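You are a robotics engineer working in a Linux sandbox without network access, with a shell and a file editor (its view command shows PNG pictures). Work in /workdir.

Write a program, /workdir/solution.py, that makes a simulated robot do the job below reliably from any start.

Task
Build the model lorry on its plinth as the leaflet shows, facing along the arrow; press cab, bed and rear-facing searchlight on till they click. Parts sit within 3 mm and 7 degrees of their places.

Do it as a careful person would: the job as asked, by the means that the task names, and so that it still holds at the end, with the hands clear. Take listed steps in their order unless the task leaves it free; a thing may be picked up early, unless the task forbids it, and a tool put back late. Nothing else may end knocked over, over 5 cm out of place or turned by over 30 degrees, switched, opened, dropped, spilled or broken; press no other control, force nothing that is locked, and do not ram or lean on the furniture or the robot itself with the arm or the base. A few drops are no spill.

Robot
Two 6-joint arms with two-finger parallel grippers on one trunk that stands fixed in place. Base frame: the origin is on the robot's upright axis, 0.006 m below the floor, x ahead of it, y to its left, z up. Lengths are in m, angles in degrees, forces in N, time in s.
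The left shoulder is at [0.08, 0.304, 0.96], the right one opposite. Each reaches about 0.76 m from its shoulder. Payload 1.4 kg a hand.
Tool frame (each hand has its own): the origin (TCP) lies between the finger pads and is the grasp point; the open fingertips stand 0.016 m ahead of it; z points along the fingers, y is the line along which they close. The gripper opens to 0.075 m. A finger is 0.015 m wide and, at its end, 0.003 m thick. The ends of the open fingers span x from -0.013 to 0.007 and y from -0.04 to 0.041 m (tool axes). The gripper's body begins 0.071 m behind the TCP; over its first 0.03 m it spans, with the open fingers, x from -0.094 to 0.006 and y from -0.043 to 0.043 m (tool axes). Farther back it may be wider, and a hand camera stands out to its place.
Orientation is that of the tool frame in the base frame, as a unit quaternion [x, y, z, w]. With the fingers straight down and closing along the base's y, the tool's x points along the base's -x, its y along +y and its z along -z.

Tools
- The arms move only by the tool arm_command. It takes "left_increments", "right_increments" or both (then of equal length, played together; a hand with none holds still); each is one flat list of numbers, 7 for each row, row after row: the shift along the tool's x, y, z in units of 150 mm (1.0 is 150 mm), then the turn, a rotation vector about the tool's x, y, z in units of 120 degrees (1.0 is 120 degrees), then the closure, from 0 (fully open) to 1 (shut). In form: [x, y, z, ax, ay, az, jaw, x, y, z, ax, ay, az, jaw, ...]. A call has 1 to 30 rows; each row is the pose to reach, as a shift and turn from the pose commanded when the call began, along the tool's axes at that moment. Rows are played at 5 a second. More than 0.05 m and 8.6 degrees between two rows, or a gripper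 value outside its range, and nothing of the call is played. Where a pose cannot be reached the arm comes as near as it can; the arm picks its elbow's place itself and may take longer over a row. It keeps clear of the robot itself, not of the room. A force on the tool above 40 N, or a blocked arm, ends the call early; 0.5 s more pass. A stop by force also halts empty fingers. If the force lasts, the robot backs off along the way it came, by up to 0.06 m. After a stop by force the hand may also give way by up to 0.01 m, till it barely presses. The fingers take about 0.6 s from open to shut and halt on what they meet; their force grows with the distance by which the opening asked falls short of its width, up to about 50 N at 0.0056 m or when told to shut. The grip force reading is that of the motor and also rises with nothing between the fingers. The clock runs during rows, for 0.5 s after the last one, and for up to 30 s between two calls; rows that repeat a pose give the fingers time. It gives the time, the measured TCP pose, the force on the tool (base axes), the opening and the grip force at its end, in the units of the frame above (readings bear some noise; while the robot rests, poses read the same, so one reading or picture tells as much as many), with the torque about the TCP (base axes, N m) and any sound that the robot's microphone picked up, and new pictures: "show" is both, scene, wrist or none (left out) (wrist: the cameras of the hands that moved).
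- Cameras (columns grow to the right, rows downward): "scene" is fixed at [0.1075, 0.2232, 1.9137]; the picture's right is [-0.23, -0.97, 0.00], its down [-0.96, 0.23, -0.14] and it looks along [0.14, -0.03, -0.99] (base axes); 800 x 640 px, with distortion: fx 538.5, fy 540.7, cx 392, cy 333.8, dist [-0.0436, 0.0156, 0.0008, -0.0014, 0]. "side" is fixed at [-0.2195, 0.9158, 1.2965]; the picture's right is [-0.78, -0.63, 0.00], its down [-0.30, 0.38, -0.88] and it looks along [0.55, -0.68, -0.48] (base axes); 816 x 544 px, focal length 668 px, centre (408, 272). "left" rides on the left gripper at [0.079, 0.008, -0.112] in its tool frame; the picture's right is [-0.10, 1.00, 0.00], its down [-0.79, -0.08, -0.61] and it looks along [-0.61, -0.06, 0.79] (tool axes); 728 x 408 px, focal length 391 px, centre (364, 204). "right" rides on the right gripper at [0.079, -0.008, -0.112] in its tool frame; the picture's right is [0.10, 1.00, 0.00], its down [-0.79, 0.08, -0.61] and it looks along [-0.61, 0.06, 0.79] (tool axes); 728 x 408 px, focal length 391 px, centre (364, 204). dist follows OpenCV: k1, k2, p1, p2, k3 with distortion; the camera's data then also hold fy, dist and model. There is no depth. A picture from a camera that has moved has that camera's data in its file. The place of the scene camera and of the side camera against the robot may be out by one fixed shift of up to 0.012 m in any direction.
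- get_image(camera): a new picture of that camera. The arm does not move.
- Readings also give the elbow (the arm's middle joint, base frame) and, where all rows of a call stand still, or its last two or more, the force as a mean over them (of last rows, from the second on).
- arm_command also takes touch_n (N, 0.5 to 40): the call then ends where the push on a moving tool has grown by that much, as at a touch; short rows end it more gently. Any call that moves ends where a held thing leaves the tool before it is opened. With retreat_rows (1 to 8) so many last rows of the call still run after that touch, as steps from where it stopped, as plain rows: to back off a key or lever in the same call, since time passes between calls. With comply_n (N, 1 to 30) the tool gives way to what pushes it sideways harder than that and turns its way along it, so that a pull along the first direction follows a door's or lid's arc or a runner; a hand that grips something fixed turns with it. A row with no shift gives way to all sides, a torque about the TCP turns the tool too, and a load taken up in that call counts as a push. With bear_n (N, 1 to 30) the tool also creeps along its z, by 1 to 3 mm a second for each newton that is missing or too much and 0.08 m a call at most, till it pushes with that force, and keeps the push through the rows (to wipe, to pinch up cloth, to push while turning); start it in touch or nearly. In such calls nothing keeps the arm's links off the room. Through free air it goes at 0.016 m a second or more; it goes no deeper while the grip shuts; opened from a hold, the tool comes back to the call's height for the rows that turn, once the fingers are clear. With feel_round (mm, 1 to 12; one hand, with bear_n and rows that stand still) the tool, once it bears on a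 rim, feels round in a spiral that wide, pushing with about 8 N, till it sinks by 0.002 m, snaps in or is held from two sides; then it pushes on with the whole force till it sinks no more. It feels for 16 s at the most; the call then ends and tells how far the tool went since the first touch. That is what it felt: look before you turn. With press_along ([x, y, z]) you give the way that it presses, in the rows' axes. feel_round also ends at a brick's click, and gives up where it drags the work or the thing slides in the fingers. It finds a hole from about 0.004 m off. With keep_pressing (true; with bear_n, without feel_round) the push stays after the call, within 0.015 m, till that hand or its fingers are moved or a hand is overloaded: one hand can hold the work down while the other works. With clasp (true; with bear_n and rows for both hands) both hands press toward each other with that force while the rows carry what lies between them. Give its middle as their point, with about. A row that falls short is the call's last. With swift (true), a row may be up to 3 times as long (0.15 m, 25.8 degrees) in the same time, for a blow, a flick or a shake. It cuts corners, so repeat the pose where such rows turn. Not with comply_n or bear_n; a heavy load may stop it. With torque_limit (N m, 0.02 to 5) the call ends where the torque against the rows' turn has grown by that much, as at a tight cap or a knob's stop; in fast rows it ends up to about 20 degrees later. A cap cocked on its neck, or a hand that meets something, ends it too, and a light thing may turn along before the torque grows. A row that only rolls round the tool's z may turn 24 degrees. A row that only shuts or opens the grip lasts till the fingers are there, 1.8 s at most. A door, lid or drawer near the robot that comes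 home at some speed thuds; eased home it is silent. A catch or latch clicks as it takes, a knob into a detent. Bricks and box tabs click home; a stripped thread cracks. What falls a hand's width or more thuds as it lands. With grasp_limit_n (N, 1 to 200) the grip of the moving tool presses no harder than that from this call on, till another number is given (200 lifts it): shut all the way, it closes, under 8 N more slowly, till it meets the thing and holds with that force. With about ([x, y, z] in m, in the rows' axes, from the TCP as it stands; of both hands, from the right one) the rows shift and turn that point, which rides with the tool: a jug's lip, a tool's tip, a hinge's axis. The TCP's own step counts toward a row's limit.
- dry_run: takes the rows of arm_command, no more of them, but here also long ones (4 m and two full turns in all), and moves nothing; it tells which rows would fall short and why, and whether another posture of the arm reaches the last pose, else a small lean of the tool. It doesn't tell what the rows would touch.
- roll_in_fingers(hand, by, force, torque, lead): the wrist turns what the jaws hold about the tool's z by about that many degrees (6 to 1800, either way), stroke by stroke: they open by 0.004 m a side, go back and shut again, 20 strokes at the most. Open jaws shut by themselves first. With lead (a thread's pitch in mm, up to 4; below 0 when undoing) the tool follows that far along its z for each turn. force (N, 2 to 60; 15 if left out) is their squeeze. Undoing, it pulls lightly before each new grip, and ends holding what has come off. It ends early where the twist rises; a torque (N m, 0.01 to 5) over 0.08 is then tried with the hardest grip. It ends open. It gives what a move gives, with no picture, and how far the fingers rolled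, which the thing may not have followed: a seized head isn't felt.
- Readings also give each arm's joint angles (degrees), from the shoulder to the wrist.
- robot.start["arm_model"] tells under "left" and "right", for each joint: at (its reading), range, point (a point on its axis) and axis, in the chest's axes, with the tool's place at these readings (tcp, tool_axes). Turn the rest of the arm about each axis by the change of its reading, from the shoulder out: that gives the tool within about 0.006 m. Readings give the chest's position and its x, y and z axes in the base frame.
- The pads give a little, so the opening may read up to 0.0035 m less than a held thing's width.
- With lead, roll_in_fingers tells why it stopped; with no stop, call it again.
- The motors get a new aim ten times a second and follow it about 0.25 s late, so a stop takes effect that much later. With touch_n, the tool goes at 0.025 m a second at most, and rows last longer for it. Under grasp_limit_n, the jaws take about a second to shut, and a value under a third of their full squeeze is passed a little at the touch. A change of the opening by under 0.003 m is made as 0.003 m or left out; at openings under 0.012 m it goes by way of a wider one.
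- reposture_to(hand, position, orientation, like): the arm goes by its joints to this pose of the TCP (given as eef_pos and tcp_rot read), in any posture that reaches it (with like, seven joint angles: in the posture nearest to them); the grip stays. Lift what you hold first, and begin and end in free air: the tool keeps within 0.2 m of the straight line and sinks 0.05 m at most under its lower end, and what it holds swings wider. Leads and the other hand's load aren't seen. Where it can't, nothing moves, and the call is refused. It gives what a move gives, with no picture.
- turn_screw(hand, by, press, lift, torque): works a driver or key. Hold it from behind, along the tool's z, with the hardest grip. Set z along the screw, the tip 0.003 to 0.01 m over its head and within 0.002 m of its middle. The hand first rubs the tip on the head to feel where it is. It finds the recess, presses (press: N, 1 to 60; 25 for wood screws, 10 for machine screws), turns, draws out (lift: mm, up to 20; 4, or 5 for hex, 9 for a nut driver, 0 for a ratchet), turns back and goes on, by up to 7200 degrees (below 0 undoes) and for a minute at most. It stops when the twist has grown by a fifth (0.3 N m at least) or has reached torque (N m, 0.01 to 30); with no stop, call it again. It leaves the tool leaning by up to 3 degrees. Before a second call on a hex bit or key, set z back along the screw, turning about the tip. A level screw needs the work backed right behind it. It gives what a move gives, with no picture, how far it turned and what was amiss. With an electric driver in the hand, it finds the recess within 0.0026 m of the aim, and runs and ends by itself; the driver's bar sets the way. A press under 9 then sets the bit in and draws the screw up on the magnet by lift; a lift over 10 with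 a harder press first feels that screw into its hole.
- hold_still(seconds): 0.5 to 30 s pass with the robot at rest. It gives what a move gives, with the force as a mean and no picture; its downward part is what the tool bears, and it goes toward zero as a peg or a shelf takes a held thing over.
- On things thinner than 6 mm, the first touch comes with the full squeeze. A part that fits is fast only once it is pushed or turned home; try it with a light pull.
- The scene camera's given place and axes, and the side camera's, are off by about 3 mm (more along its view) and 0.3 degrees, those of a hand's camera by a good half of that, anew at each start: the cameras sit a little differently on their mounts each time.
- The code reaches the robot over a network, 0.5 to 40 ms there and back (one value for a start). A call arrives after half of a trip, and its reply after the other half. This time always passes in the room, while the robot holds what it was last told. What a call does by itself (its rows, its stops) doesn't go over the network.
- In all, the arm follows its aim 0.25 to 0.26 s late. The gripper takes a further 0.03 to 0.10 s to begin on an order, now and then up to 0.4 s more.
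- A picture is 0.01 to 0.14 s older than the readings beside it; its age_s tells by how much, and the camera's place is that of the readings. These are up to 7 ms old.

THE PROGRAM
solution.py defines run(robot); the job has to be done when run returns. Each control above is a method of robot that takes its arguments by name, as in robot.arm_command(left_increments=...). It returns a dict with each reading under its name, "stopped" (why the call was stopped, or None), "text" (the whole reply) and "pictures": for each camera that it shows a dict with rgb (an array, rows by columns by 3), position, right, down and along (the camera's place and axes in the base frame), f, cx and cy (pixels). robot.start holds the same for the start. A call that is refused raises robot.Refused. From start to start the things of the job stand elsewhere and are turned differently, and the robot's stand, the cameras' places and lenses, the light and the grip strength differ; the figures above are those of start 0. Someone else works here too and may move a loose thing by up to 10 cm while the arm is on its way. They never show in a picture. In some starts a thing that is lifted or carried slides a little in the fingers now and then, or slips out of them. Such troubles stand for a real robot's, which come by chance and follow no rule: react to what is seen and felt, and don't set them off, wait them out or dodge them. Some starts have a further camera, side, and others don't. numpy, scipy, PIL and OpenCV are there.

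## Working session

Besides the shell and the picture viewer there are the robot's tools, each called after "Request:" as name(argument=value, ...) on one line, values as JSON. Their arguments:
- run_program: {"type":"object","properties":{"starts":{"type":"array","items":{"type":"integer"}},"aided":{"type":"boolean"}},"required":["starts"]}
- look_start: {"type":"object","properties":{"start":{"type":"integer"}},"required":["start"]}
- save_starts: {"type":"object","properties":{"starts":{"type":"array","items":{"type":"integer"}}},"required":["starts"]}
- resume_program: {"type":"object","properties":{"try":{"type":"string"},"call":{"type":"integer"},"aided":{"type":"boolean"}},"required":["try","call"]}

Start 0 reads:
time: 0.0
left_eef_pos: [0.2849, 0.3619, 1.027]
left_tcp_rot: [0.007, 1.0, 0.004, 0.0]
left_wrist_force: [0.1, 1.0, -0.7]
left_torque: [0.01, -0.03, -0.05]
left_finger_gap: 0.0749
left_grip_force: 0.1
left_joint angles: [-12.5, 1.4, 0.0, 92.4, 86.0, 90.5, -13.3]
left_elbow: [0.086, 0.3059, 1.224]
right_eef_pos: [0.3111, -0.3648, 0.96]
right_tcp_rot: [0.005, 1.0, 0.0, -0.01]
right_wrist_force: [0.5, -0.4, 0.6]
right_torque: [-0.03, -0.03, 0.01]
right_finger_gap: 0.0749
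right_grip_force: 0.0
right_joint angles: [-12.3, 7.7, 0.0, 101.1, 72.3, 90.3, -11.7]
right_elbow: [0.114, -0.3121, 1.2221]
chest position: [-0.0001, 0.0, 0.9599]
chest axes: [[1.0, 0.0, 0.0], [0.0, 1.0, 0.0], [0.0, 0.0, 1.0]]
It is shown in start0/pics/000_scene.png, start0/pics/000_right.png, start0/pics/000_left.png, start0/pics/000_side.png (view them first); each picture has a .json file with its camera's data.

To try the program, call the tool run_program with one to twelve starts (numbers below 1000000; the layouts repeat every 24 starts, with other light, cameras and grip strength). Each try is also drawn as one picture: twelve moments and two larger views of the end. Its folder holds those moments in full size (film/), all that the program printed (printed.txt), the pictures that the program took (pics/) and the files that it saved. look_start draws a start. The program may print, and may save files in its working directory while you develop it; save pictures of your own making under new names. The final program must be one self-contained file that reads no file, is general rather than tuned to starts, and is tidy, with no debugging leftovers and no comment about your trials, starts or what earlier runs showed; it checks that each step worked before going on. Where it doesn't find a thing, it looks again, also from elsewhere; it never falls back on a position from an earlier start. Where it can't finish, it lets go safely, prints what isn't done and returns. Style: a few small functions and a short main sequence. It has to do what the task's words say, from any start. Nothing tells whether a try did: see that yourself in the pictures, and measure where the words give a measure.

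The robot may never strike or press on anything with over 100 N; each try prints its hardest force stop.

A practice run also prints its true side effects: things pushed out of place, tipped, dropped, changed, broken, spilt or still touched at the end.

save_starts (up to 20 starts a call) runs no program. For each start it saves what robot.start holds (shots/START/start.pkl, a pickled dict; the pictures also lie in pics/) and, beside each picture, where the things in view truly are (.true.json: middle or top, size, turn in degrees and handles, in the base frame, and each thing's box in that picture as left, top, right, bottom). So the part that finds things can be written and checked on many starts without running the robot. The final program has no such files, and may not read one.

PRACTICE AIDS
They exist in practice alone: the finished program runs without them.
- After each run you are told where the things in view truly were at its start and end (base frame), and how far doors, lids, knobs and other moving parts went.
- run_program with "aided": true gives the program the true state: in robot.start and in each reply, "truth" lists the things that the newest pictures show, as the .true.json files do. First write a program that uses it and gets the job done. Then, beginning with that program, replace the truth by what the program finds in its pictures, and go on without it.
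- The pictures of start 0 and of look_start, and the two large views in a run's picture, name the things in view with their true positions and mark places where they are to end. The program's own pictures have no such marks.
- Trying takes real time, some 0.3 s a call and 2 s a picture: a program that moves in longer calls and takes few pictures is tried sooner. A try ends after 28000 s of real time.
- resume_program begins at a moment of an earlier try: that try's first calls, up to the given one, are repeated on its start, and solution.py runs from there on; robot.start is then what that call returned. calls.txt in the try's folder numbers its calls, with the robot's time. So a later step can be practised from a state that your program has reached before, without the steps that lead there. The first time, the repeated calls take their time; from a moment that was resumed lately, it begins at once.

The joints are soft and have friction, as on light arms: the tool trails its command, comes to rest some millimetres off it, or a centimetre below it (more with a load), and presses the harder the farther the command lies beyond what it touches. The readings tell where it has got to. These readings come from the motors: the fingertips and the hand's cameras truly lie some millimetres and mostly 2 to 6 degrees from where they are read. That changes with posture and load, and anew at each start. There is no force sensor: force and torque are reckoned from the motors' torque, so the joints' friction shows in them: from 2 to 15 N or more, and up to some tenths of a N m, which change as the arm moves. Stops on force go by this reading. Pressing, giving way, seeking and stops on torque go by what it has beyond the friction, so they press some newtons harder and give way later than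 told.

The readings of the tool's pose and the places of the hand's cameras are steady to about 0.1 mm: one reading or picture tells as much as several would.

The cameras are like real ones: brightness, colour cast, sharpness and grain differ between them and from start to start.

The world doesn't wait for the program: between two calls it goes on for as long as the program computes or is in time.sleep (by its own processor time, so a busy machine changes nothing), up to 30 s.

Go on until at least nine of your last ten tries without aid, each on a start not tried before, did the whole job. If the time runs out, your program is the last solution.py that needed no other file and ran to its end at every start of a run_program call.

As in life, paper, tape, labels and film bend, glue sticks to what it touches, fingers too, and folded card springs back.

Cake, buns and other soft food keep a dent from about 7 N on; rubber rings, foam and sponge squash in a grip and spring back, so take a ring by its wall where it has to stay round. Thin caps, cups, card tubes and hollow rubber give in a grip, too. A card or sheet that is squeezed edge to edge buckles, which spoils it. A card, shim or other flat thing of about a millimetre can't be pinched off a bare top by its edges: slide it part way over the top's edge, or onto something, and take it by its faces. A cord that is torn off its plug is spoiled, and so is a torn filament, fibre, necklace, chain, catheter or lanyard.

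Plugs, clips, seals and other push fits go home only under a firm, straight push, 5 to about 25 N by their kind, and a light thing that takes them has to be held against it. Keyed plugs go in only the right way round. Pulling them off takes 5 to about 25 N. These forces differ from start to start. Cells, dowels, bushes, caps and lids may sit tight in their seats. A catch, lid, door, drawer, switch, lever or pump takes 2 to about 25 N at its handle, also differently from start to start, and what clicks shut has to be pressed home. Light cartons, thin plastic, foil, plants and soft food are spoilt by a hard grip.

```bash
cd /workdir; ls -laR . | head -50; cat start0/pics/*.json; nproc; free -g; python3 -c "import cv2, scipy, numpy; print(cv2.__version__, scipy.__version__, numpy.__version__)"
```

```text
.:
total 16
drwxr-xr-x  4 agent agent 4096 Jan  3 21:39 .
drwxr-xr-x 22 root  root  4096 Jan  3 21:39 ..
drwxr-xr-x  2 agent agent 4096 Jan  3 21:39 pics
drwxr-xr-x  3 agent agent 4096 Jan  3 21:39 start0

./pics:
total 8
drwxr-xr-x 2 agent agent 4096 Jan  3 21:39 .
drwxr-xr-x 4 agent agent 4096 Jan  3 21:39 ..

./start0:
total 12
drwxr-xr-x 3 agent agent 4096 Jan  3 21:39 .
drwxr-xr-x 4 agent agent 4096 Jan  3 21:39 ..
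drwxr-xr-x 2 agent agent 4096 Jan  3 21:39 pics

./start0/pics:
total 2096
drwxr-xr-x 2 agent agent   4096 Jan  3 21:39 .
drwxr-xr-x 3 agent agent   4096 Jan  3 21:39 ..
-rw-r--r-- 1 agent agent    199 Jan  1  1970 000_left.json
-rw-r--r-- 1 agent agent 398618 Jan  1  1970 000_left.png
-rw-r--r-- 1 agent agent    194 Jan  1  1970 000_right.json
-rw-r--r-- 1 agent agent 428495 Jan  1  1970 000_right.png
-rw-r--r-- 1 agent agent    278 Jan  1  1970 000_scene.json
-rw-r--r-- 1 agent agent 652935 Jan  1  1970 000_scene.png
-rw-r--r-- 1 agent agent    200 Jan  1  1970 000_side.json
-rw-r--r-- 1 agent agent 634199 Jan  1  1970 000_side.png
{"position": [0.2052, 0.3695, 1.1389], "right": [0.1105, 0.9938, 0.0097], "down": [0.7861, -0.0933, 0.6111], "along": [0.6083, -0.0599, -0.7915], "f": 390.8, "cx": 364.0, "cy": 204.0, "age_s": 0.041}{"position": [0.2345, -0.372, 1.0745], "right": [-0.0875, 0.9962, 0.0018], "down": [0.8, 0.0692, 0.5959], "along": [0.5935, 0.0537, -0.803], "f": 390.8, "cx": 364.0, "cy": 204.0, "age_s": 0.048}{"position": [0.1075, 0.2232, 1.9137], "right": [-0.2284, -0.9736, 0.0], "down": [-0.9642, 0.2262, -0.1388], "along": [0.1351, -0.0317, -0.9903], "f": 538.5, "cx": 392.0, "cy": 333.8, "fy": 540.7, "dist": [-0.0436, 0.0156, 0.0008, -0.0014, 0], "model": "radial", "age_s": 0.033}{"position": [-0.2195, 0.9158, 1.2965], "right": [-0.7794, -0.6265, 0.0], "down": [-0.3031, 0.3771, -0.8752], "along": [0.5483, -0.6821, -0.4838], "f": 668.0, "cx": 408.0, "cy": 272.0, "age_s": 0.052}2
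               total        used        free      shared  buff/cache   available
Mem:               3           0           3           0           0           3
Swap:              0           0           0
4.12.0 1.16.1 2.3.5
```

View /workdir/start0/pics/000_scene.png

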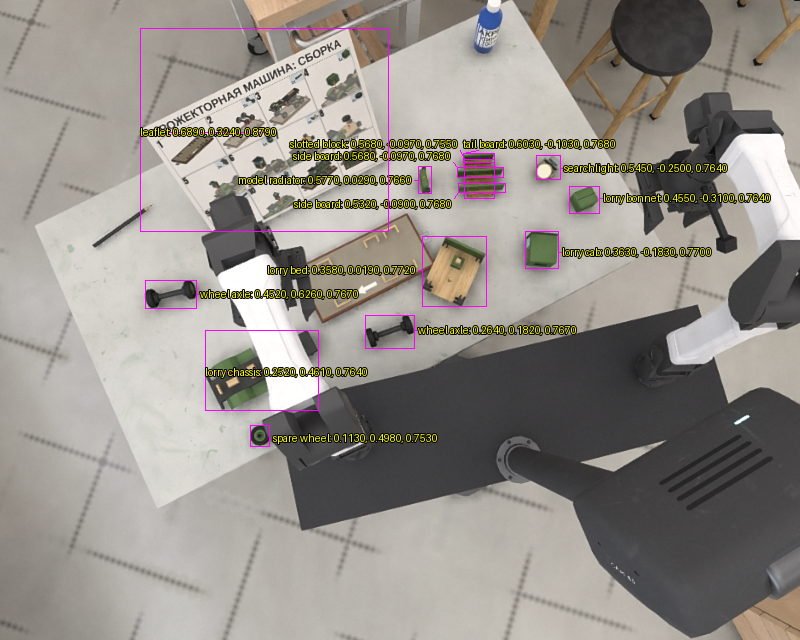

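View /workdir/start0/pics/000_right.png

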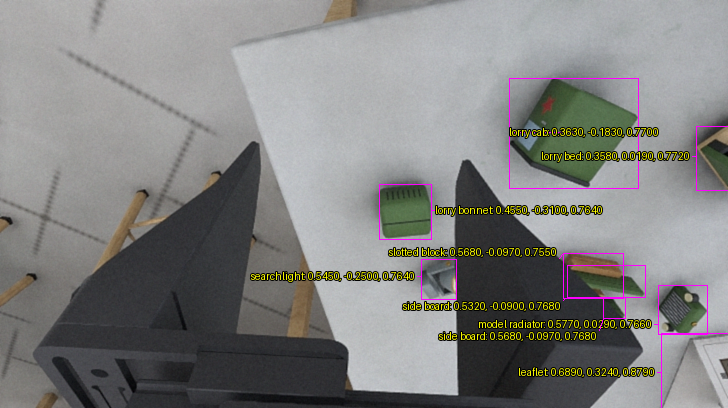

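View /workdir/start0/pics/000_left.png

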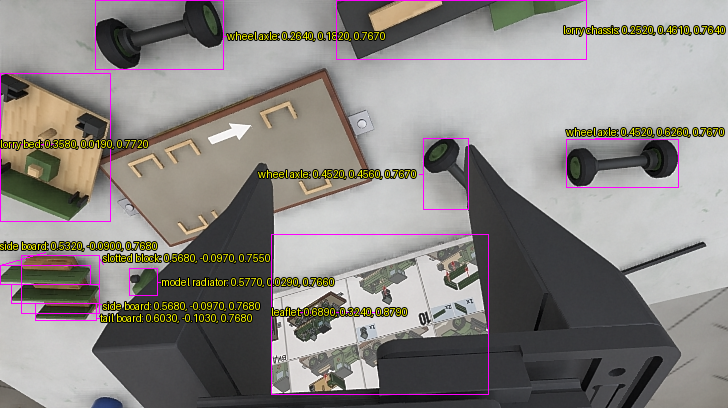

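View /workdir/start0/pics/000_side.png

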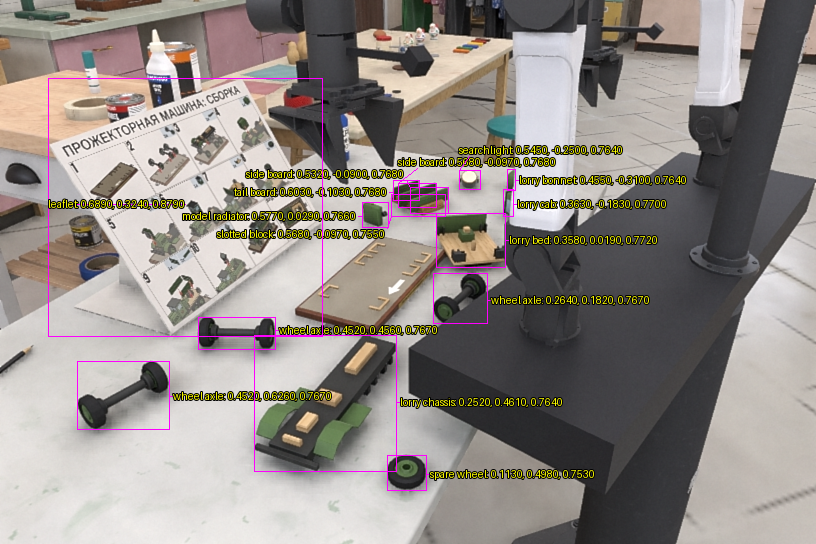

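Request:
save_starts(starts=[0,1,2,3,4,5,6,7,8,9,10,11])

```text
shots/0: start.pkl, pics/000_scene.true.json, pics/000_right.true.json, pics/000_left.true.json, pics/000_side.true.json
shots/1: start.pkl, pics/000_scene.true.json, pics/000_right.true.json, pics/000_left.true.json, pics/000_side.true.json
shots/2: start.pkl, pics/000_scene.true.json, pics/000_right.true.json, pics/000_left.true.json, pics/000_side.true.json
shots/3: start.pkl, pics/000_scene.true.json, pics/000_right.true.json, pics/000_left.true.json, pics/000_side.true.json
shots/4: start.pkl, pics/000_scene.true.json, pics/000_right.true.json, pics/000_left.true.json, pics/000_side.true.json
shots/5: start.pkl, pics/000_scene.true.json, pics/000_right.true.json, pics/000_left.true.json, pics/000_side.true.json
shots/6: start.pkl, pics/000_scene.true.json, pics/000_right.true.json, pics/000_left.true.json, pics/000_side.true.json
shots/7: start.pkl, pics/000_scene.true.json, pics/000_right.true.json, pics/000_left.true.json, pics/000_side.true.json
shots/8: start.pkl, pics/000_scene.true.json, pics/000_right.true.json, pics/000_left.true.json, pics/000_side.true.json
shots/9: start.pkl, pics/000_scene.true.json, pics/000_right.true.json, pics/000_left.true.json, pics/000_side.true.json
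shots/10: start.pkl, pics/000_scene.true.json, pics/000_right.true.json, pics/000_left.true.json, pics/000_side.true.json
shots/11: start.pkl, pics/000_scene.true.json, pics/000_right.true.json, pics/000_left.true.json, pics/000_side.true.json
```

Request:
save_starts(starts=[12,13,14,15,16,17,18,19,20,21,22,23])

```text
shots/12: start.pkl, pics/000_scene.true.json, pics/000_right.true.json, pics/000_left.true.json, pics/000_side.true.json
shots/13: start.pkl, pics/000_scene.true.json, pics/000_right.true.json, pics/000_left.true.json, pics/000_side.true.json
shots/14: start.pkl, pics/000_scene.true.json, pics/000_right.true.json, pics/000_left.true.json, pics/000_side.true.json
shots/15: start.pkl, pics/000_scene.true.json, pics/000_right.true.json, pics/000_left.true.json, pics/000_side.true.json
shots/16: start.pkl, pics/000_scene.true.json, pics/000_right.true.json, pics/000_left.true.json, pics/000_side.true.json
shots/17: start.pkl, pics/000_scene.true.json, pics/000_right.true.json, pics/000_left.true.json, pics/000_side.true.json
shots/18: start.pkl, pics/000_scene.true.json, pics/000_right.true.json, pics/000_left.true.json, pics/000_side.true.json
shots/19: start.pkl, pics/000_scene.true.json, pics/000_right.true.json, pics/000_left.true.json, pics/000_side.true.json
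shots/20: start.pkl, pics/000_scene.true.json, pics/000_right.true.json, pics/000_left.true.json, pics/000_side.true.json
shots/21: start.pkl, pics/000_scene.true.json, pics/000_right.true.json, pics/000_left.true.json, pics/000_side.true.json
shots/22: start.pkl, pics/000_scene.true.json, pics/000_right.true.json, pics/000_left.true.json, pics/000_side.true.json
shots/23: start.pkl, pics/000_scene.true.json, pics/000_right.true.json, pics/000_left.true.json, pics/000_side.true.json
```

```bash
cd /workdir; ls shots/0 shots/0/pics; cat shots/0/pics/000_scene.true.json; echo; python3 -c "
import pickle
s=pickle.load(open('shots/0/start.pkl','rb'))
for k,v in s.items():
    if k!='pictures': print(k,':',v)
for k,v in s['pictures'].items():
    print(k,{a:(b if a!='rgb' else b.shape) for a,b in v.items()})
"; pip list 2>/dev/null; which gcc g++ cc clang
```

```text
shots/0:
pics
start.pkl

shots/0/pics:
000_left.json
000_left.png
000_left.true.json
000_right.json
000_right.png
000_right.true.json
000_scene.json
000_scene.png
000_scene.true.json
000_side.json
000_side.png
000_side.true.json
{"time_s": 0.0, "things": [{"name": "wheel axle", "centre": [0.264, 0.182, 0.767], "size": [0.042, 0.098, 0.042], "yaw": 6.0, "tilt": 0, "foot_top_z": [0.746, 0.788], "box": [365, 315, 414, 348]}, {"name": "wheel axle", "centre": [0.452, 0.456, 0.767], "size": [0.042, 0.098, 0.042], "yaw": 127.0, "tilt": 0, "foot_top_z": [0.746, 0.788]}, {"name": "wheel axle", "centre": [0.452, 0.626, 0.767], "size": [0.042, 0.098, 0.042], "yaw": 0.0, "tilt": 0, "foot_top_z": [0.746, 0.788], "box": [145, 280, 196, 308]}, {"name": "lorry chassis", "centre": [0.252, 0.461, 0.764], "size": [0.236, 0.1, 0.035], "yaw": -75.0, "tilt": 0, "foot_top_z": [0.746, 0.781], "box": [205, 330, 318, 410]}, {"name": "model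 radiator", "centre": [0.577, 0.029, 0.766], "size": [0.017, 0.062, 0.04], "yaw": 88.0, "tilt": 0, "foot_top_z": [0.746, 0.786], "box": [418, 166, 431, 193]}, {"name": "lorry bonnet", "centre": [0.455, -0.31, 0.764], "size": [0.047, 0.04, 0.036], "yaw": 100.0, "tilt": 0, "foot_top_z": [0.746, 0.782], "box": [569, 186, 599, 213]}, {"name": "spare wheel", "centre": [0.113, 0.498, 0.753], "size": [0.042, 0.042, 0.014], "yaw": -135.0, "tilt": 0, "foot_top_z": [0.746, 0.76], "box": [250, 425, 269, 446]}, {"name": "side board", "centre": [0.532, -0.09, 0.768], "size": [0.1, 0.005, 0.028], "yaw": -100.0, "tilt": 0, "foot_top_z": [0.754, 0.782], "box": [458, 183, 505, 192]}, {"name": "side board", "centre": [0.568, -0.097, 0.768], "size": [0.1, 0.005, 0.028], "yaw": -100.0, "tilt": 0, "foot_top_z": [0.754, 0.782], "box": [457, 167, 503, 177]}, {"name": "tail board", "centre": [0.603, -0.103, 0.768], "size": [0.067, 0.005, 0.028], "yaw": -100.0, "tilt": 0, "foot_top_z": [0.754, 0.782], "box": [463, 153, 494, 162]}, {"name": "lorry cab", "centre": [0.363, -0.183, 0.77], "size": [0.051, 0.059, 0.066], "yaw": 162.0, "tilt": 86, "foot_top_z": [0.742, 0.798], "box": [525, 231, 558, 268]}, {"name": "lorry bed", "centre": [0.358, 0.019, 0.772], "size": [0.119, 0.094, 0.05], "yaw": 142.0, "tilt": 2, "foot_top_z": [0.746, 0.799], "box": [422, 236, 486, 306]}, {"name": "searchlight", "centre": [0.545, -0.25, 0.764], "size": [0.038, 0.042, 0.059], "yaw": -56.0, "tilt": 82, "foot_top_z": [0.741, 0.787], "box": [536, 155, 560, 179]}, {"name": "slotted block", "centre": [0.568, -0.097, 0.755], "size": [0.06, 0.1, 0.017], "yaw": -100.0, "tilt": 0, "foot_top_z": [0.746, 0.763], "box": [464, 159, 494, 198]}, {"name": "leaflet", "centre": [0.689, 0.324, 0.879], "size": [0.42, 0.193, 0.265], "yaw":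 -75.0, "tilt": 0, "foot_top_z": [0.746, 1.012], "box": [140, 28, 388, 231]}]}
stopped : None
text : time: 0.0
left_eef_pos: [0.2849, 0.3619, 1.027]
left_tcp_rot: [0.007, 1.0, 0.004, 0.0]
left_wrist_force: [0.1, 1.0, -0.7]
left_torque: [0.01, -0.03, -0.05]
left_finger_gap: 0.0749
left_grip_force: 0.1
left_joint angles: [-12.5, 1.4, 0.0, 92.4, 86.0, 90.5, -13.3]
left_elbow: [0.086, 0.3059, 1.224]
right_eef_pos: [0.3111, -0.3648, 0.96]
right_tcp_rot: [0.005, 1.0, 0.0, -0.01]
right_wrist_force: [0.5, -0.4, 0.6]
right_torque: [-0.03, -0.03, 0.01]
right_finger_gap: 0.0749
right_grip_force: 0.0
right_joint angles: [-12.3, 7.7, 0.0, 101.1, 72.3, 90.3, -11.7]
right_elbow: [0.114, -0.3121, 1.2221]
chest position: [-0.0001, 0.0, 0.9599]
chest axes: [[1.0, 0.0, 0.0], [0.0, 1.0, 0.0], [0.0, 0.0, 1.0]]
time : 0.0
left_eef_pos : [0.2849, 0.3619, 1.027]
left_tcp_rot : [0.007, 1.0, 0.004, 0.0]
left_wrist_force : [0.1, 1.0, -0.7]
left_torque : [0.01, -0.03, -0.05]
left_finger_gap : 0.0749
left_grip_force : 0.1
left_joint angles : [-12.5, 1.4, 0.0, 92.4, 86.0, 90.5, -13.3]
left_elbow : [0.086, 0.3059, 1.224]
right_eef_pos : [0.3111, -0.3648, 0.96]
right_tcp_rot : [0.005, 1.0, 0.0, -0.01]
right_wrist_force : [0.5, -0.4, 0.6]
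right_torque : [-0.03, -0.03, 0.01]
right_finger_gap : 0.0749
right_grip_force : 0.0
right_joint angles : [-12.3, 7.7, 0.0, 101.1, 72.3, 90.3, -11.7]
right_elbow : [0.114, -0.3121, 1.2221]
chest position : [-0.0001, 0.0, 0.9599]
chest axes : [[1.0, 0.0, 0.0], [0.0, 1.0, 0.0], [0.0, 0.0, 1.0]]
arm_model : {'left': {'at': [-12.52, 1.45, 0.0, 92.41, 86.02, 90.52, -13.29], 'range': [[-148.0, 173.0], [-88.0, 118.0], [0.0, 0.0], [2.0, 175.0], [-88.0, 88.0], [2.0, 178.0], [-118.0, 118.0]], 'point': [[0.06, 0.3, -0.0409], [0.0795, 0.3043, 0.0], [0.0795, 0.3043, 0.0], [0.086, 0.3058, 0.2639], [0.3286, 0.3596, 0.3073], [0.3673, 0.3682, 0.2334], [0.3288, 0.36, 0.198]], 'axis': [[0.0, 0.0, -1.0], [-0.2168, 0.9762, 0.0], [0.0, 0.0, 0.0], [-0.2168, 0.9762, 0.0], [-0.2168, 0.9762, 0.0], [0.9762, 0.2168, 0.0021], [-0.0001, -0.0093, 1.0]], 'slides': [False, False, False, False, False, False, False], 'tcp': [0.2848, 0.3618, 0.067], 'tool_axes': [[-0.9999, 0.0134, 0.0], [0.0134, 0.9999, 0.0093], [0.0001, 0.0093, -1.0]]}, 'right': {'at': [-12.32, 7.74, 0.0, 101.12, 72.27, 90.27, -11.72], 'range': [[-148.0, 173.0], [-88.0, 118.0], [0.0, 0.0], [2.0, 175.0], [-88.0, 88.0], [2.0, 178.0], [-118.0, 118.0]], 'point': [[0.06, -0.3, -0.0409], [0.0795, -0.3042, 0.0], [0.0795, -0.3042, 0.0], [0.1143, -0.3118, 0.2616], [0.3598, -0.3655, 0.2392], [0.3969, -0.3736, 0.1644], [0.3576, -0.3652, 0.1299]], 'axis': [[0.0, 0.0, 1.0], [0.2134, 0.977, 0.0], [0.0, 0.0, 0.0], [0.2134, 0.977, 0.0], [0.2134, 0.977, 0.0], [-0.9768, 0.2134, 0.0198], [-0.0203, -0.0003, -0.9998]], 'slides': [False, False, False, False, False, False, False], 'tcp': [0.311, -0.3648, -0.0002], 'tool_axes': [[-0.9997, 0.0105, 0.0203], [0.0105, 0.9999, -0.0005], [-0.0203, -0.0003, -0.9998]]}}
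scene {'position': array([0.1075, 0.2232, 1.9137]), 'right': array([-0.2284, -0.9736,  0.    ]), 'down': array([-0.9642,  0.2262, -0.1388]), 'along': array([ 0.1351, -0.0317, -0.9903]), 'f': 538.5, 'cx': 392.0, 'cy': 333.8, 'fy': 540.7, 'dist': array([-0.0436,  0.0156,  0.0008, -0.0014,  0.    ]), 'model': 'radial', 'age_s': 0.033, 'rgb': (640, 800, 3)}
right {'position': array([ 0.2345, -0.372 ,  1.0745]), 'right': array([-0.0875,  0.9962,  0.0018]), 'down': array([0.8   , 0.0692, 0.5959]), 'along': array([ 0.5935,  0.0537, -0.803 ]), 'f': 390.8, 'cx': 364.0, 'cy': 204.0, 'age_s': 0.048, 'rgb': (408, 728, 3)}
left {'position': array([0.2052, 0.3695, 1.1389]), 'right': array([0.1105, 0.9938, 0.0097]), 'down': array([ 0.7861, -0.0933,  0.6111]), 'along': array([ 0.6083, -0.0599, -0.7915]), 'f': 390.8, 'cx': 364.0, 'cy': 204.0, 'age_s': 0.041, 'rgb': (408, 728, 3)}
side {'position': array([-0.2195,  0.9158,  1.2965]), 'right': array([-0.7794, -0.6265,  0.    ]), 'down': array([-0.3031,  0.3771, -0.8752]), 'along': array([ 0.5483, -0.6821, -0.4838]), 'f': 668.0, 'cx': 408.0, 'cy': 272.0, 'age_s': 0.052, 'rgb': (544, 816, 3)}which: no gcc in (/usr/local/sbin:/usr/local/bin:/usr/sbin:/usr/bin:/sbin:/bin)
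which: no g++ in (/usr/local/sbin:/usr/local/bin:/usr/sbin:/usr/bin:/sbin:/bin)
which: no cc in (/usr/local/sbin:/usr/local/bin:/usr/sbin:/usr/bin:/sbin:/bin)
which: no clang in (/usr/local/sbin:/usr/local/bin:/usr/sbin:/usr/bin:/sbin:/bin)
```

```bash
cd /workdir; mkdir -p v; cat > mont.py <<'E'
import cv2, numpy as np, sys
def mont(ims, cols, scale=1.0):
    ims=[cv2.imread(i) if isinstance(i,str) else i for i in ims]
    ims=[cv2.resize(i,None,fx=scale,fy=scale,interpolation=cv2.INTER_AREA if scale<1 else cv2.INTER_CUBIC) for i in ims]
    h=max(i.shape[0] for i in ims); w=max(i.shape[1] for i in ims)
    rows=(len(ims)+cols-1)//cols
    o=np.zeros((rows*h,cols*w,3),np.uint8)
    for k,i in enumerate(ims):
        o[k//cols*h:k//cols*h+i.shape[0],k%cols*w:k%cols*w+i.shape[1]]=i
    return o
if __name__=='__main__':
    cv2.imwrite(sys.argv[1],mont(sys.argv[4:],int(sys.argv[2]),float(sys.argv[3])))
E
python3 mont.py v/a.png 2 1 shots/{0,1,2,3}/pics/000_scene.png; python3 mont.py v/b.png 2 1 shots/{0,1,2,3}/pics/000_side.png; python3 -c "
import sys; print(sys.version); help('modules')" 2>/dev/null | tail -70 | tr -s ' ' | tr '\n' ' '
```

```text
_bz2 _testimportmultiple graphlib site _codecs _testinternalcapi grp smtplib _codecs_cn _testlimitedcapi gzip socket _codecs_hk _testmultiphase hashlib socketserver _codecs_iso2022 _testsinglephase heapq sqlite3 _codecs_jp _thread hmac sre_compile _codecs_kr _threading_local html sre_constants _codecs_tw _tokenize http sre_parse _collections _tracemalloc idlelib ssl _collections_abc _typing imaplib stat _colorize _uuid importlib statistics _compat_pickle _warnings importlib_resources string _compression _weakref inspect stringprep _contextvars _weakrefset io struct _csv _xxtestfuzz ipaddress subprocess _ctypes _zoneinfo itertools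 symtable _ctypes_test abc json sys _curses absl keyword sysconfig _curses_panel antigravity linecache syslog _datetime argparse locale tabnanny _dbm array logging tarfile _decimal ast lzma tempfile _elementtree asyncio mailbox termios _functools atexit marshal test _gdbm base64 math textwrap _hashlib bdb mimetypes this _heapq binascii mmap threading _imp bisect modulefinder time _interpchannels builtins mont timeit _interpqueues bz2 mujoco tkinter _interpreters cProfile multiprocessing token _io calendar netrc tokenize _ios_support cmath ntpath tomllib _json cmd nturl2path trace _locale code numbers traceback _lsprof codecs numpy tracemalloc _lzma codeop opcode tty _markupbase collections operator turtle _md5 colorsys optparse turtledemo _multibytecodec compileall os types _multiprocessing concurrent pathlib typing _opcode configparser pdb typing_extensions _opcode_metadata contextlib pickle unicodedata _operator contextvars pickletools unittest _osx_support copy pkgutil urllib _pickle copyreg platform uuid _posixshmem csv plistlib venv _posixsubprocess ctypes poplib warnings _py_abc curses posix wave _pydatetime cv2 posixpath weakref _pydecimal dataclasses pprint webbrowser _pyio datetime profile wsgiref _pylong dbm pstats xml _pyrepl decimal pty xmlrpc _queue difflib pwd xxlimited _random dis py_compile xxlimited_35 _sha1 doctest pyclbr xxsubtype _sha2 email pydoc zipapp _sha3 encodings pydoc_data zipfile _signal ensurepip pyexpat zipimport _sitebuiltins enum queue zipp _socket errno quopri zlib _sqlite3 etils random zoneinfo _sre faulthandler re  _ssl fcntl readline  _stat filecmp reprlib   Enter any module name to get more help. Or, type "modules spam" to search for modules whose name or summary contain the string "spam".  
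```

View /workdir/v/a.png

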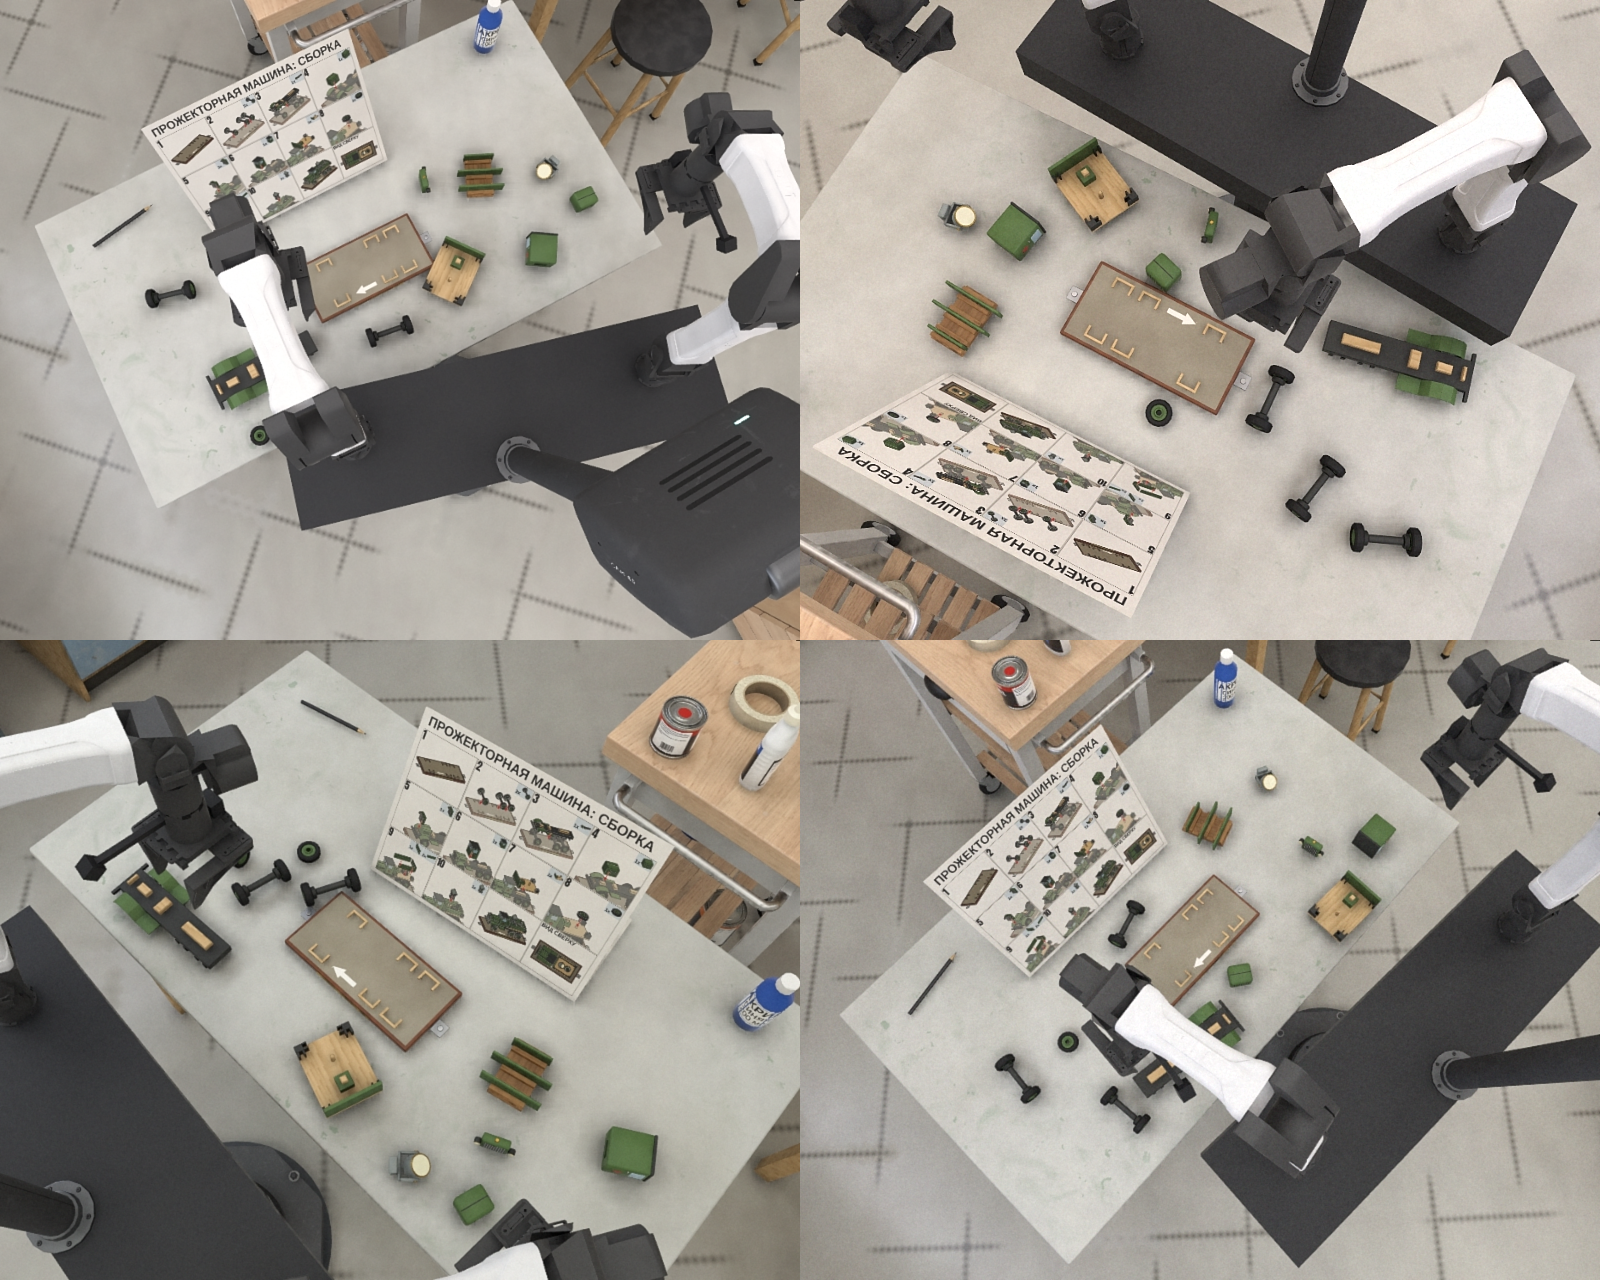

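View /workdir/v/b.png

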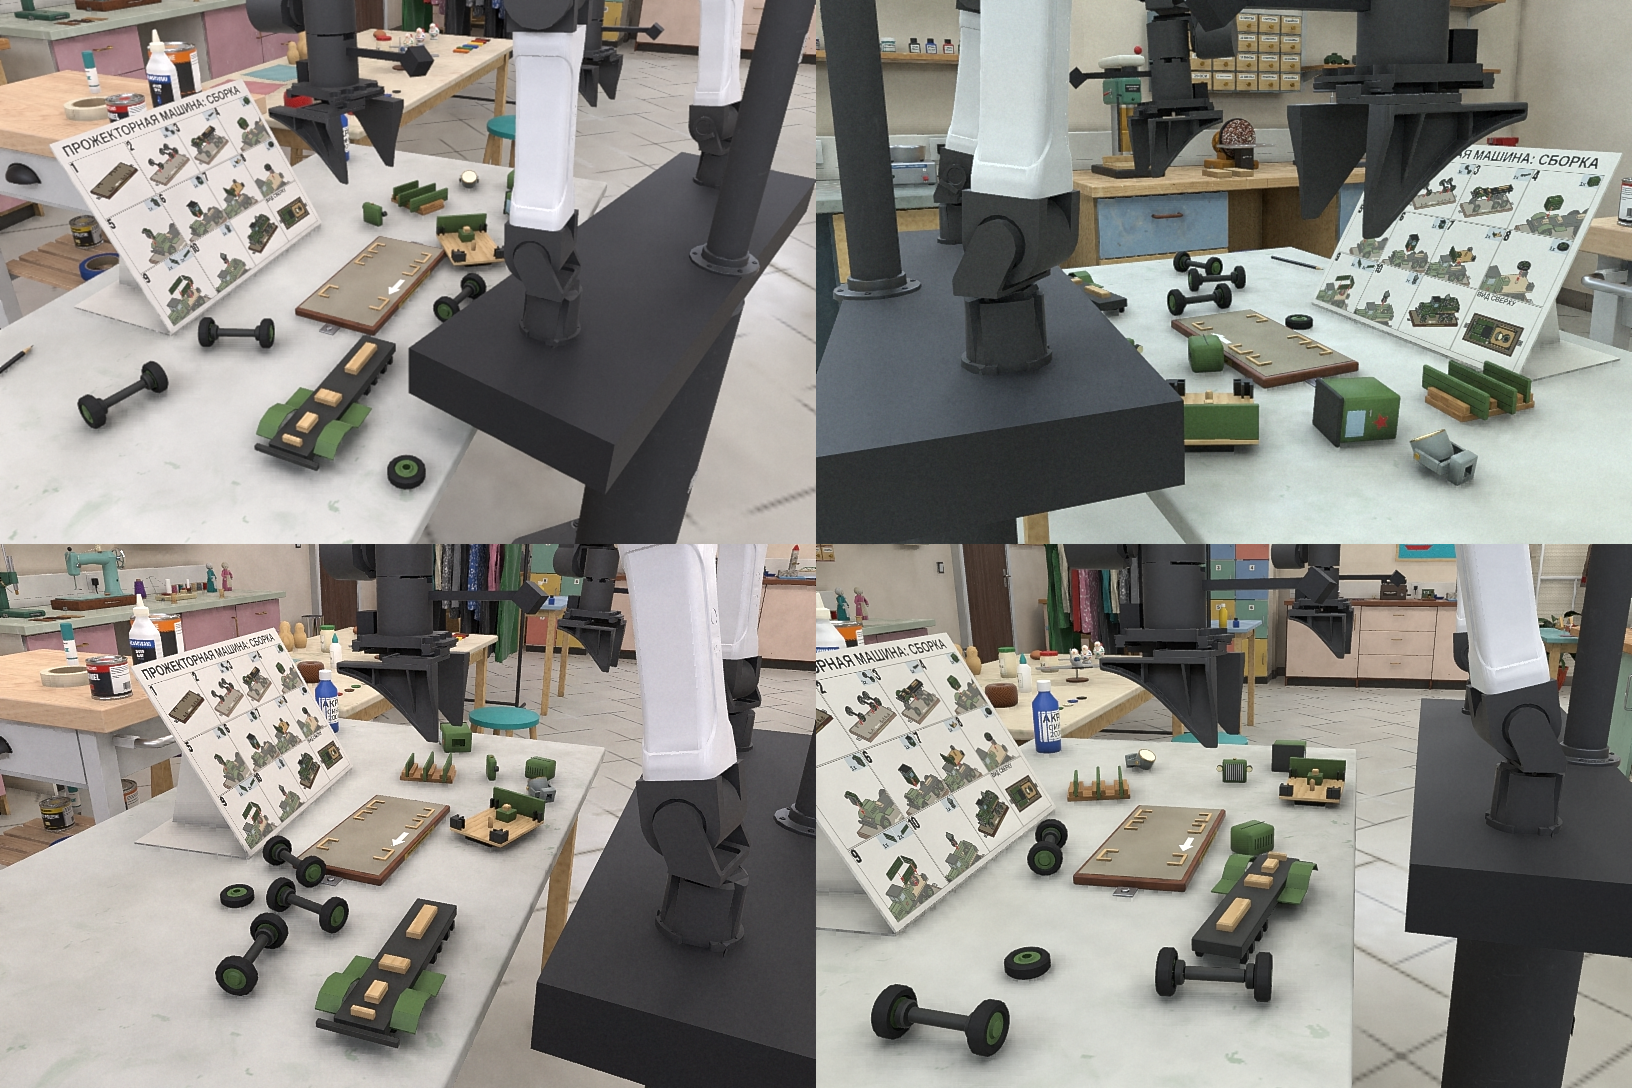

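```bash
cd /workdir; cat > lay.py <<'E'
import json,glob,pickle,numpy as np
def things(s):
    out=[]
    for f in sorted(glob.glob(f'shots/{s}/pics/*.true.json')):
        for t in json.load(open(f))['things']:
            if not any(o['name']==t['name'] and o['centre']==t['centre'] for o in out): out.append(t)
    return out
if __name__=='__main__':
  names=['lorry chassis','model radiator','lorry bonnet','spare wheel','lorry cab','lorry bed','searchlight','slotted block','leaflet']
  print(names)
  for s in range(24):
    T=things(s)
    row=[]
    for n in names:
        t=[t for t in T if t['name']==n]
        if not t: row.append('-'); continue
        t=t[0]
        row.append('%d,%d,%d'%(t['centre'][0]*100,t['centre'][1]*100,t['yaw'])+(('t%d'%t['tilt']) if t['tilt']>3 else ''))
    print(s,'z%.3f'%[t for t in T if t['name']=='leaflet'][0]['foot_top_z'][0],' | '.join(row))
  import collections
  sz=collections.defaultdict(set)
  for s in range(24):
    for t in things(s): sz[t['name']].add(tuple(t['size']))
  print(dict(sz))
E
python3 lay.py
```

```text
['lorry chassis', 'model radiator', 'lorry bonnet', 'spare wheel', 'lorry cab', 'lorry bed', 'searchlight', 'slotted block', 'leaflet']
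0 z0.746 25,46,-75 | 57,2,88 | 45,-31,100 | 11,49,-135 | 36,-18,162t86 | 35,1,142 | 54,-25,-56t82 | 56,-9,-100 | 68,32,-75Traceback (most recent call last):
  File "/workdir/lay.py", line 19, in <module>
    print(s,'z%.3f'%[t for t in T if t['name']=='leaflet'][0]['foot_top_z'][0],' | '.join(row))
                    ~~~~~~~~~~~~~~~~~~~~~~~~~~~~~~~~~~~~~~^^^
IndexError: list index out of range
```

```bash
cd /workdir; sed -i "s/\[t for t in T if t\['name'\]=='leaflet'\]\[0\]/[t for t in T if t['name']=='wheel axle'][0]/" lay.py; python3 lay.py; python3 - <<'E'
import pickle
for s in range(24):
    d=pickle.load(open(f'shots/{s}/start.pkl','rb'))
    p=d['pictures']
    print(s,list(p),p['scene']['position'],p['scene']['f'],p['scene']['rgb'].shape,p['scene'].get('model'),p['left']['f'],p['right']['f'],p['left']['rgb'].shape,'dist' in p['left'],d['chest position'],d['left_eef_pos'],d['right_eef_pos'])
E
```

```text
['lorry chassis', 'model radiator', 'lorry bonnet', 'spare wheel', 'lorry cab', 'lorry bed', 'searchlight', 'slotted block', 'leaflet']
0 z0.746 25,46,-75 | 57,2,88 | 45,-31,100 | 11,49,-135 | 36,-18,162t86 | 35,1,142 | 54,-25,-56t82 | 56,-9,-100 | 68,32,-75
1 z0.737 24,32,-75 | 21,-3,108 | 32,-6,-103 | 51,5,174 | 39,-29,-6t86 | 25,-23,69 | 41,-39,-76t82 | 55,-28,-89 | -
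2 z0.740 32,32,-84 | 45,-30,28 | 37,-34,-14 | 58,27,75 | 58,-44,123t86 | 35,-6,75 | 34,-24,135t82 | 56,-25,-75 | -
3 z0.740 32,32,86 | 46,-17,-79 | 36,13,-122 | 49,48,117 | 39,-29,-85t86 | 32,-12,92 | 65,-22,-21t82 | - | -
4 z0.737 53,34,-84 | 41,-48,94 | 63,-17,-136 | 48,12,-151 | 52,-47,157t86 | 39,-26,-65 | 29,-41,-113t82 | 54,-34,-90 | -
5 z0.731 36,23,-94 | 35,-50,-179 | 24,-48,-147 | 37,0,-132 | 36,-33,134t86 | 31,-19,-99 | 55,-26,66t82 | 47,-41,-77 | -
6 z0.743 25,35,-84 | 45,-36,50 | 37,-39,-178 | 33,4,66 | 42,-25,99t86 | 30,-26,31 | 57,-27,13t82 | - | 71,15,-76
7 z0.748 47,34,-93 | 62,-20,166 | 74,-28,70 | 39,0,-178 | 46,-45,-174t86 | 35,-38,94 | 45,-8,-8t82 | 56,-32,-79 | -
8 z0.736 36,30,-93 | 54,-9,102 | 27,-10,35 | 31,7,2 | 20,-42,90t86 | 29,-27,10 | 51,-37,-150t82 | 46,-23,-82 | -
9 z0.736 41,40,-92 | 39,-5,-119 | 30,-4,-39 | 64,9,30 | 35,-37,-82t86 | 34,-17,86 | 49,-20,-15t87 | 58,-30,-71 | -
10 z0.731 23,40,-82 | 44,-19,-77 | 37,8,86 | 23,11,-53 | 44,-9,18t86 | 31,-9,132 | 47,-27,-147t82 | - | 74,16,-76
11 z0.735 27,14,80 | 52,-14,51 | 33,-36,-93 | 53,19,-65 | 29,-21,-157t86 | 26,-6,-169 | 39,-13,-154t85 | 42,-29,-111 | 68,4,-92
12 z0.730 35,7,-99 | 29,-52,84 | 73,-31,96 | 61,6,-104 | 49,-47,-40t86 | 30,-30,100 | 51,-33,-90t82 | - | -
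13 z0.745 30,33,-83 | 59,-3,-32 | 34,7,-141 | 34,17,50 | 69,-29,83t86 | 37,-11,19 | 44,-39,-155t82 | 50,-25,-87 | -
14 z0.739 29,35,-92 | 44,-35,157 | 61,-22,-2 | 51,-2,-51 | 32,-19,83t86 | 32,12,175 | 31,-8,74t82 | 53,-12,-101 | 67,26,-98
15 z0.732 28,30,-114 | 25,-56,29 | 47,-30,-13 | 25,10,53 | 22,-37,-38t86 | 27,-14,70 | 31,-26,-70t86 | 39,-43,-111 | -
16 z0.732 33,27,-81 | 53,-17,163 | 40,-15,-92 | 36,11,170 | 37,-40,-145t86 | 33,0,22 | 55,-42,-132t82 | 56,-31,-111 | -
17 z0.734 35,40,-100 | 25,-36,-162 | 42,-37,146 | 35,3,-109 | 23,-21,157t86 | 26,-7,0 | 34,-36,6t82 | 40,-22,-76 | 73,-2,-106
18 z0.737 42,11,75 | 56,-17,-52 | 29,1,-81 | 63,2,-151 | 34,-34,52t86 | 30,-20,148 | 29,-5,91t82 | 55,-30,-104 | -
19 z0.746 46,26,-119 | 56,-32,-94 | 27,-55,-22 | 36,-7,84 | 47,-57,-120t86 | 36,-41,32 | 37,-24,-5t82 | 51,-43,-125 | -
20 z0.740 20,32,-49 | 49,-51,102 | 36,-46,164 | 43,-24,-3 | 36,-13,21t86 | 41,-34,9 | 53,-20,-83t82 | 55,-31,-106 | 73,-5,-79
21 z0.741 42,41,67 | 35,0,62 | 34,12,58 | 41,6,-93 | 54,-42,-29t86 | 40,-23,121 | 31,-37,118t82 | - | -
22 z0.737 43,24,-113 | 44,-26,-56 | 28,-23,159 | 42,0,-159 | 36,-46,136t86 | 35,-12,-98 | 26,-45,6t82 | 56,-25,-136 | -
23 z0.741 28,31,-98 | 57,-55,106 | 48,-25,-64 | 27,-6,-125 | 35,-36,101t86 | 35,-18,-79 | 47,-36,-25t82 | 59,-29,-79 | 69,9,-76
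{'wheel axle': {(0.042, 0.098, 0.042)}, 'lorry chassis': {(0.236, 0.1, 0.035)}, 'model radiator': {(0.017, 0.062, 0.04)}, 'lorry bonnet': {(0.047, 0.04, 0.036)}, 'spare wheel': {(0.042, 0.042, 0.014)}, 'side board': {(0.1, 0.005, 0.028)}, 'tail board': {(0.067, 0.005, 0.028)}, 'lorry cab': {(0.051, 0.059, 0.066)}, 'lorry bed': {(0.119, 0.094, 0.05)}, 'searchlight': {(0.038, 0.042, 0.059)}, 'slotted block': {(0.06, 0.1, 0.017)}, 'leaflet': {(0.42, 0.193, 0.265)}, 'paint bottle': {(0.052, 0.052, 0.142)}}
0 ['scene', 'right', 'left', 'side'] [0.1075 0.2232 1.9137] 538.5 (640, 800, 3) radial 390.8 390.8 (408, 728, 3) False [-0.0001, 0.0, 0.9599] [0.2849, 0.3619, 1.027] [0.3111, -0.3648, 0.96]
1 ['scene', 'right', 'left', 'side'] [0.593  0.1483 1.8297] 700.5 (640, 800, 3) radial 390.8 390.8 (408, 728, 3) False [-0.0001, 0.0, 0.9599] [0.3056, 0.1254, 0.9793] [0.2564, -0.4746, 0.9962]
2 ['scene', 'right', 'left', 'side'] [ 0.1921 -0.3631  1.8145] 713.9 (640, 800, 3) radial 390.8 390.8 (408, 728, 3) False [0.0001, -0.0001, 0.96] [0.3318, 0.2118, 0.9901] [0.278, -0.4379, 0.955]
3 ['scene', 'right', 'left', 'side'] [0.2285 0.3901 1.8334] 533.8 (640, 800, 3) radial 390.8 390.8 (408, 728, 3) False [-0.0, -0.0, 0.9598] [0.3422, 0.3768, 0.957] [0.3075, -0.3745, 0.9547]
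4 ['scene', 'right', 'left', 'side'] [ 0.2628 -0.1246  1.8659] 684.0 (640, 800, 3) radial 390.8 390.8 (408, 728, 3) False [0.0, 0.0, 0.96] [0.2837, 0.4244, 0.9724] [0.3301, -0.2147, 0.9535]
5 ['scene', 'right', 'left', 'side'] [ 0.0211 -0.1519  2.1741] 842.1 (640, 800, 3) radial 390.8 390.8 (408, 728, 3) False [0.0002, -0.0001, 0.9601] [0.2607, 0.0801, 1.0] [0.2834, -0.1757, 1.0083]
6 ['scene', 'right', 'left', 'side'] [0.1293 0.1354 1.8912] 585.0 (640, 800, 3) radial 390.8 390.8 (408, 728, 3) False [0.0001, -0.0001, 0.9598] [0.3034, 0.1387, 0.9873] [0.2787, -0.4393, 0.9579]
7 ['scene', 'right', 'left', 'side'] [0.3442 0.1688 1.8479] 562.7 (640, 800, 3) radial 390.8 390.8 (408, 728, 3) False [0.0001, -0.0001, 0.9599] [0.3084, 0.118, 0.9652] [0.2658, -0.4624, 0.9621]
8 ['scene', 'right', 'left', 'side'] [ 0.26   -0.1751  2.201 ] 787.1 (640, 800, 3) radial 390.8 390.8 (408, 728, 3) False [-0.0001, 0.0, 0.9599] [0.3169, 0.0993, 0.9533] [0.2927, -0.1618, 1.0215]
9 ['scene', 'right', 'left', 'side'] [0.5071 0.1486 1.8611] 612.5 (640, 800, 3) radial 390.8 390.8 (408, 728, 3) False [0.0, -0.0003, 0.96] [0.3672, 0.2384, 0.9524] [0.3564, -0.1656, 0.9536]
10 ['scene', 'right', 'left', 'side'] [0.1588 0.1528 1.8806] 581.9 (640, 800, 3) radial 390.8 390.8 (408, 728, 3) False [-0.0, -0.0001, 0.9601] [0.3138, 0.238, 0.9487] [0.2967, -0.4006, 0.9672]
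11 ['scene', 'right', 'left', 'side'] [ 0.6879 -0.1868  2.1012] 842.1 (640, 800, 3) radial 390.8 390.8 (408, 728, 3) False [-0.0001, 0.0002, 0.9601] [0.2964, 0.1509, 0.9875] [0.2589, -0.0746, 0.9926]
12 ['scene', 'right', 'left', 'side'] [ 0.2121 -0.0266  1.8228] 618.7 (640, 800, 3) radial 390.8 390.8 (408, 728, 3) False [0.0, 0.0001, 0.96] [0.3251, 0.0733, 0.9487] [0.3035, -0.5501, 0.951]
13 ['scene', 'right', 'left', 'side'] [0.1566 0.1487 1.8222] 686.4 (640, 800, 3) radial 390.8 390.8 (408, 728, 3) False [0.0, -0.0003, 0.96] [0.2922, 0.1613, 1.0201] [0.2719, -0.4573, 0.9618]
14 ['scene', 'right', 'left', 'side'] [1.0000e-04 4.6430e-01 2.1904e+00] 794.8 (640, 800, 3) radial 390.8 390.8 (408, 728, 3) False [-0.0002, -0.0001, 0.9599] [0.2988, 0.2592, 0.995] [0.3033, -0.3901, 0.9527]
15 ['scene', 'right', 'left', 'side'] [0.0927 0.0679 1.8743] 556.5 (640, 800, 3) radial 390.8 390.8 (408, 728, 3) False [0.0, 0.0001, 0.96] [0.3174, 0.0953, 0.9505] [0.2758, -0.5753, 0.9526]
16 ['scene', 'right', 'left', 'side'] [ 0.1996 -0.1818  1.8193] 594.4 (640, 800, 3) radial 390.8 390.8 (408, 728, 3) False [0.0001, 0.0, 0.96] [0.3141, 0.1019, 0.9497] [0.2558, -0.4743, 0.9889]
17 ['scene', 'right', 'left', 'side'] [0.4287 0.1289 2.2033] 816.5 (640, 800, 3) radial 390.8 390.8 (408, 728, 3) False [0.0001, -0.0001, 0.96] [0.3429, 0.1966, 0.9516] [0.3131, -0.1036, 0.9519]
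18 ['scene', 'right', 'left', 'side'] [0.519  0.0306 1.8244] 721.5 (640, 800, 3) radial 390.8 390.8 (408, 728, 3) False [0.0, -0.0001, 0.9602] [0.3154, 0.1023, 0.9546] [0.3448, -0.1891, 0.9543]
19 ['scene', 'right', 'left', 'side'] [0.1863 0.1513 1.8403] 548.3 (640, 800, 3) radial 390.8 390.8 (408, 728, 3) False [-0.0002, -0.0001, 0.9601] [0.2922, 0.4105, 0.9614] [0.2216, -0.5077, 0.9609]
20 ['scene', 'right', 'left', 'side'] [ 0.0086 -0.1669  1.8438] 776.9 (640, 800, 3) radial 390.8 390.8 (408, 728, 3) False [0.0002, 0.0001, 0.9601] [0.3219, 0.0922, 0.9571] [0.2455, -0.4841, 0.9845]
21 ['scene', 'right', 'left', 'side'] [0.2315 0.0925 1.8788] 652.3 (640, 800, 3) radial 390.8 390.8 (408, 728, 3) False [-0.0, 0.0001, 0.96] [0.3423, 0.1997, 0.9596] [0.2753, -0.4503, 1.0104]
22 ['scene', 'right', 'left', 'side'] [ 0.2112 -0.2507  1.8379] 587.1 (640, 800, 3) radial 390.8 390.8 (408, 728, 3) False [-0.0001, 0.0, 0.96] [0.316, 0.0971, 0.9548] [0.2847, -0.1708, 1.019]
23 ['scene', 'right', 'left', 'side'] [ 0.0609 -0.1098  1.9584] 630.1 (640, 800, 3) radial 390.8 390.8 (408, 728, 3) False [-0.0001, -0.0, 0.96] [0.3483, 0.1893, 0.9589] [0.2696, -0.4586, 1.0122]
```

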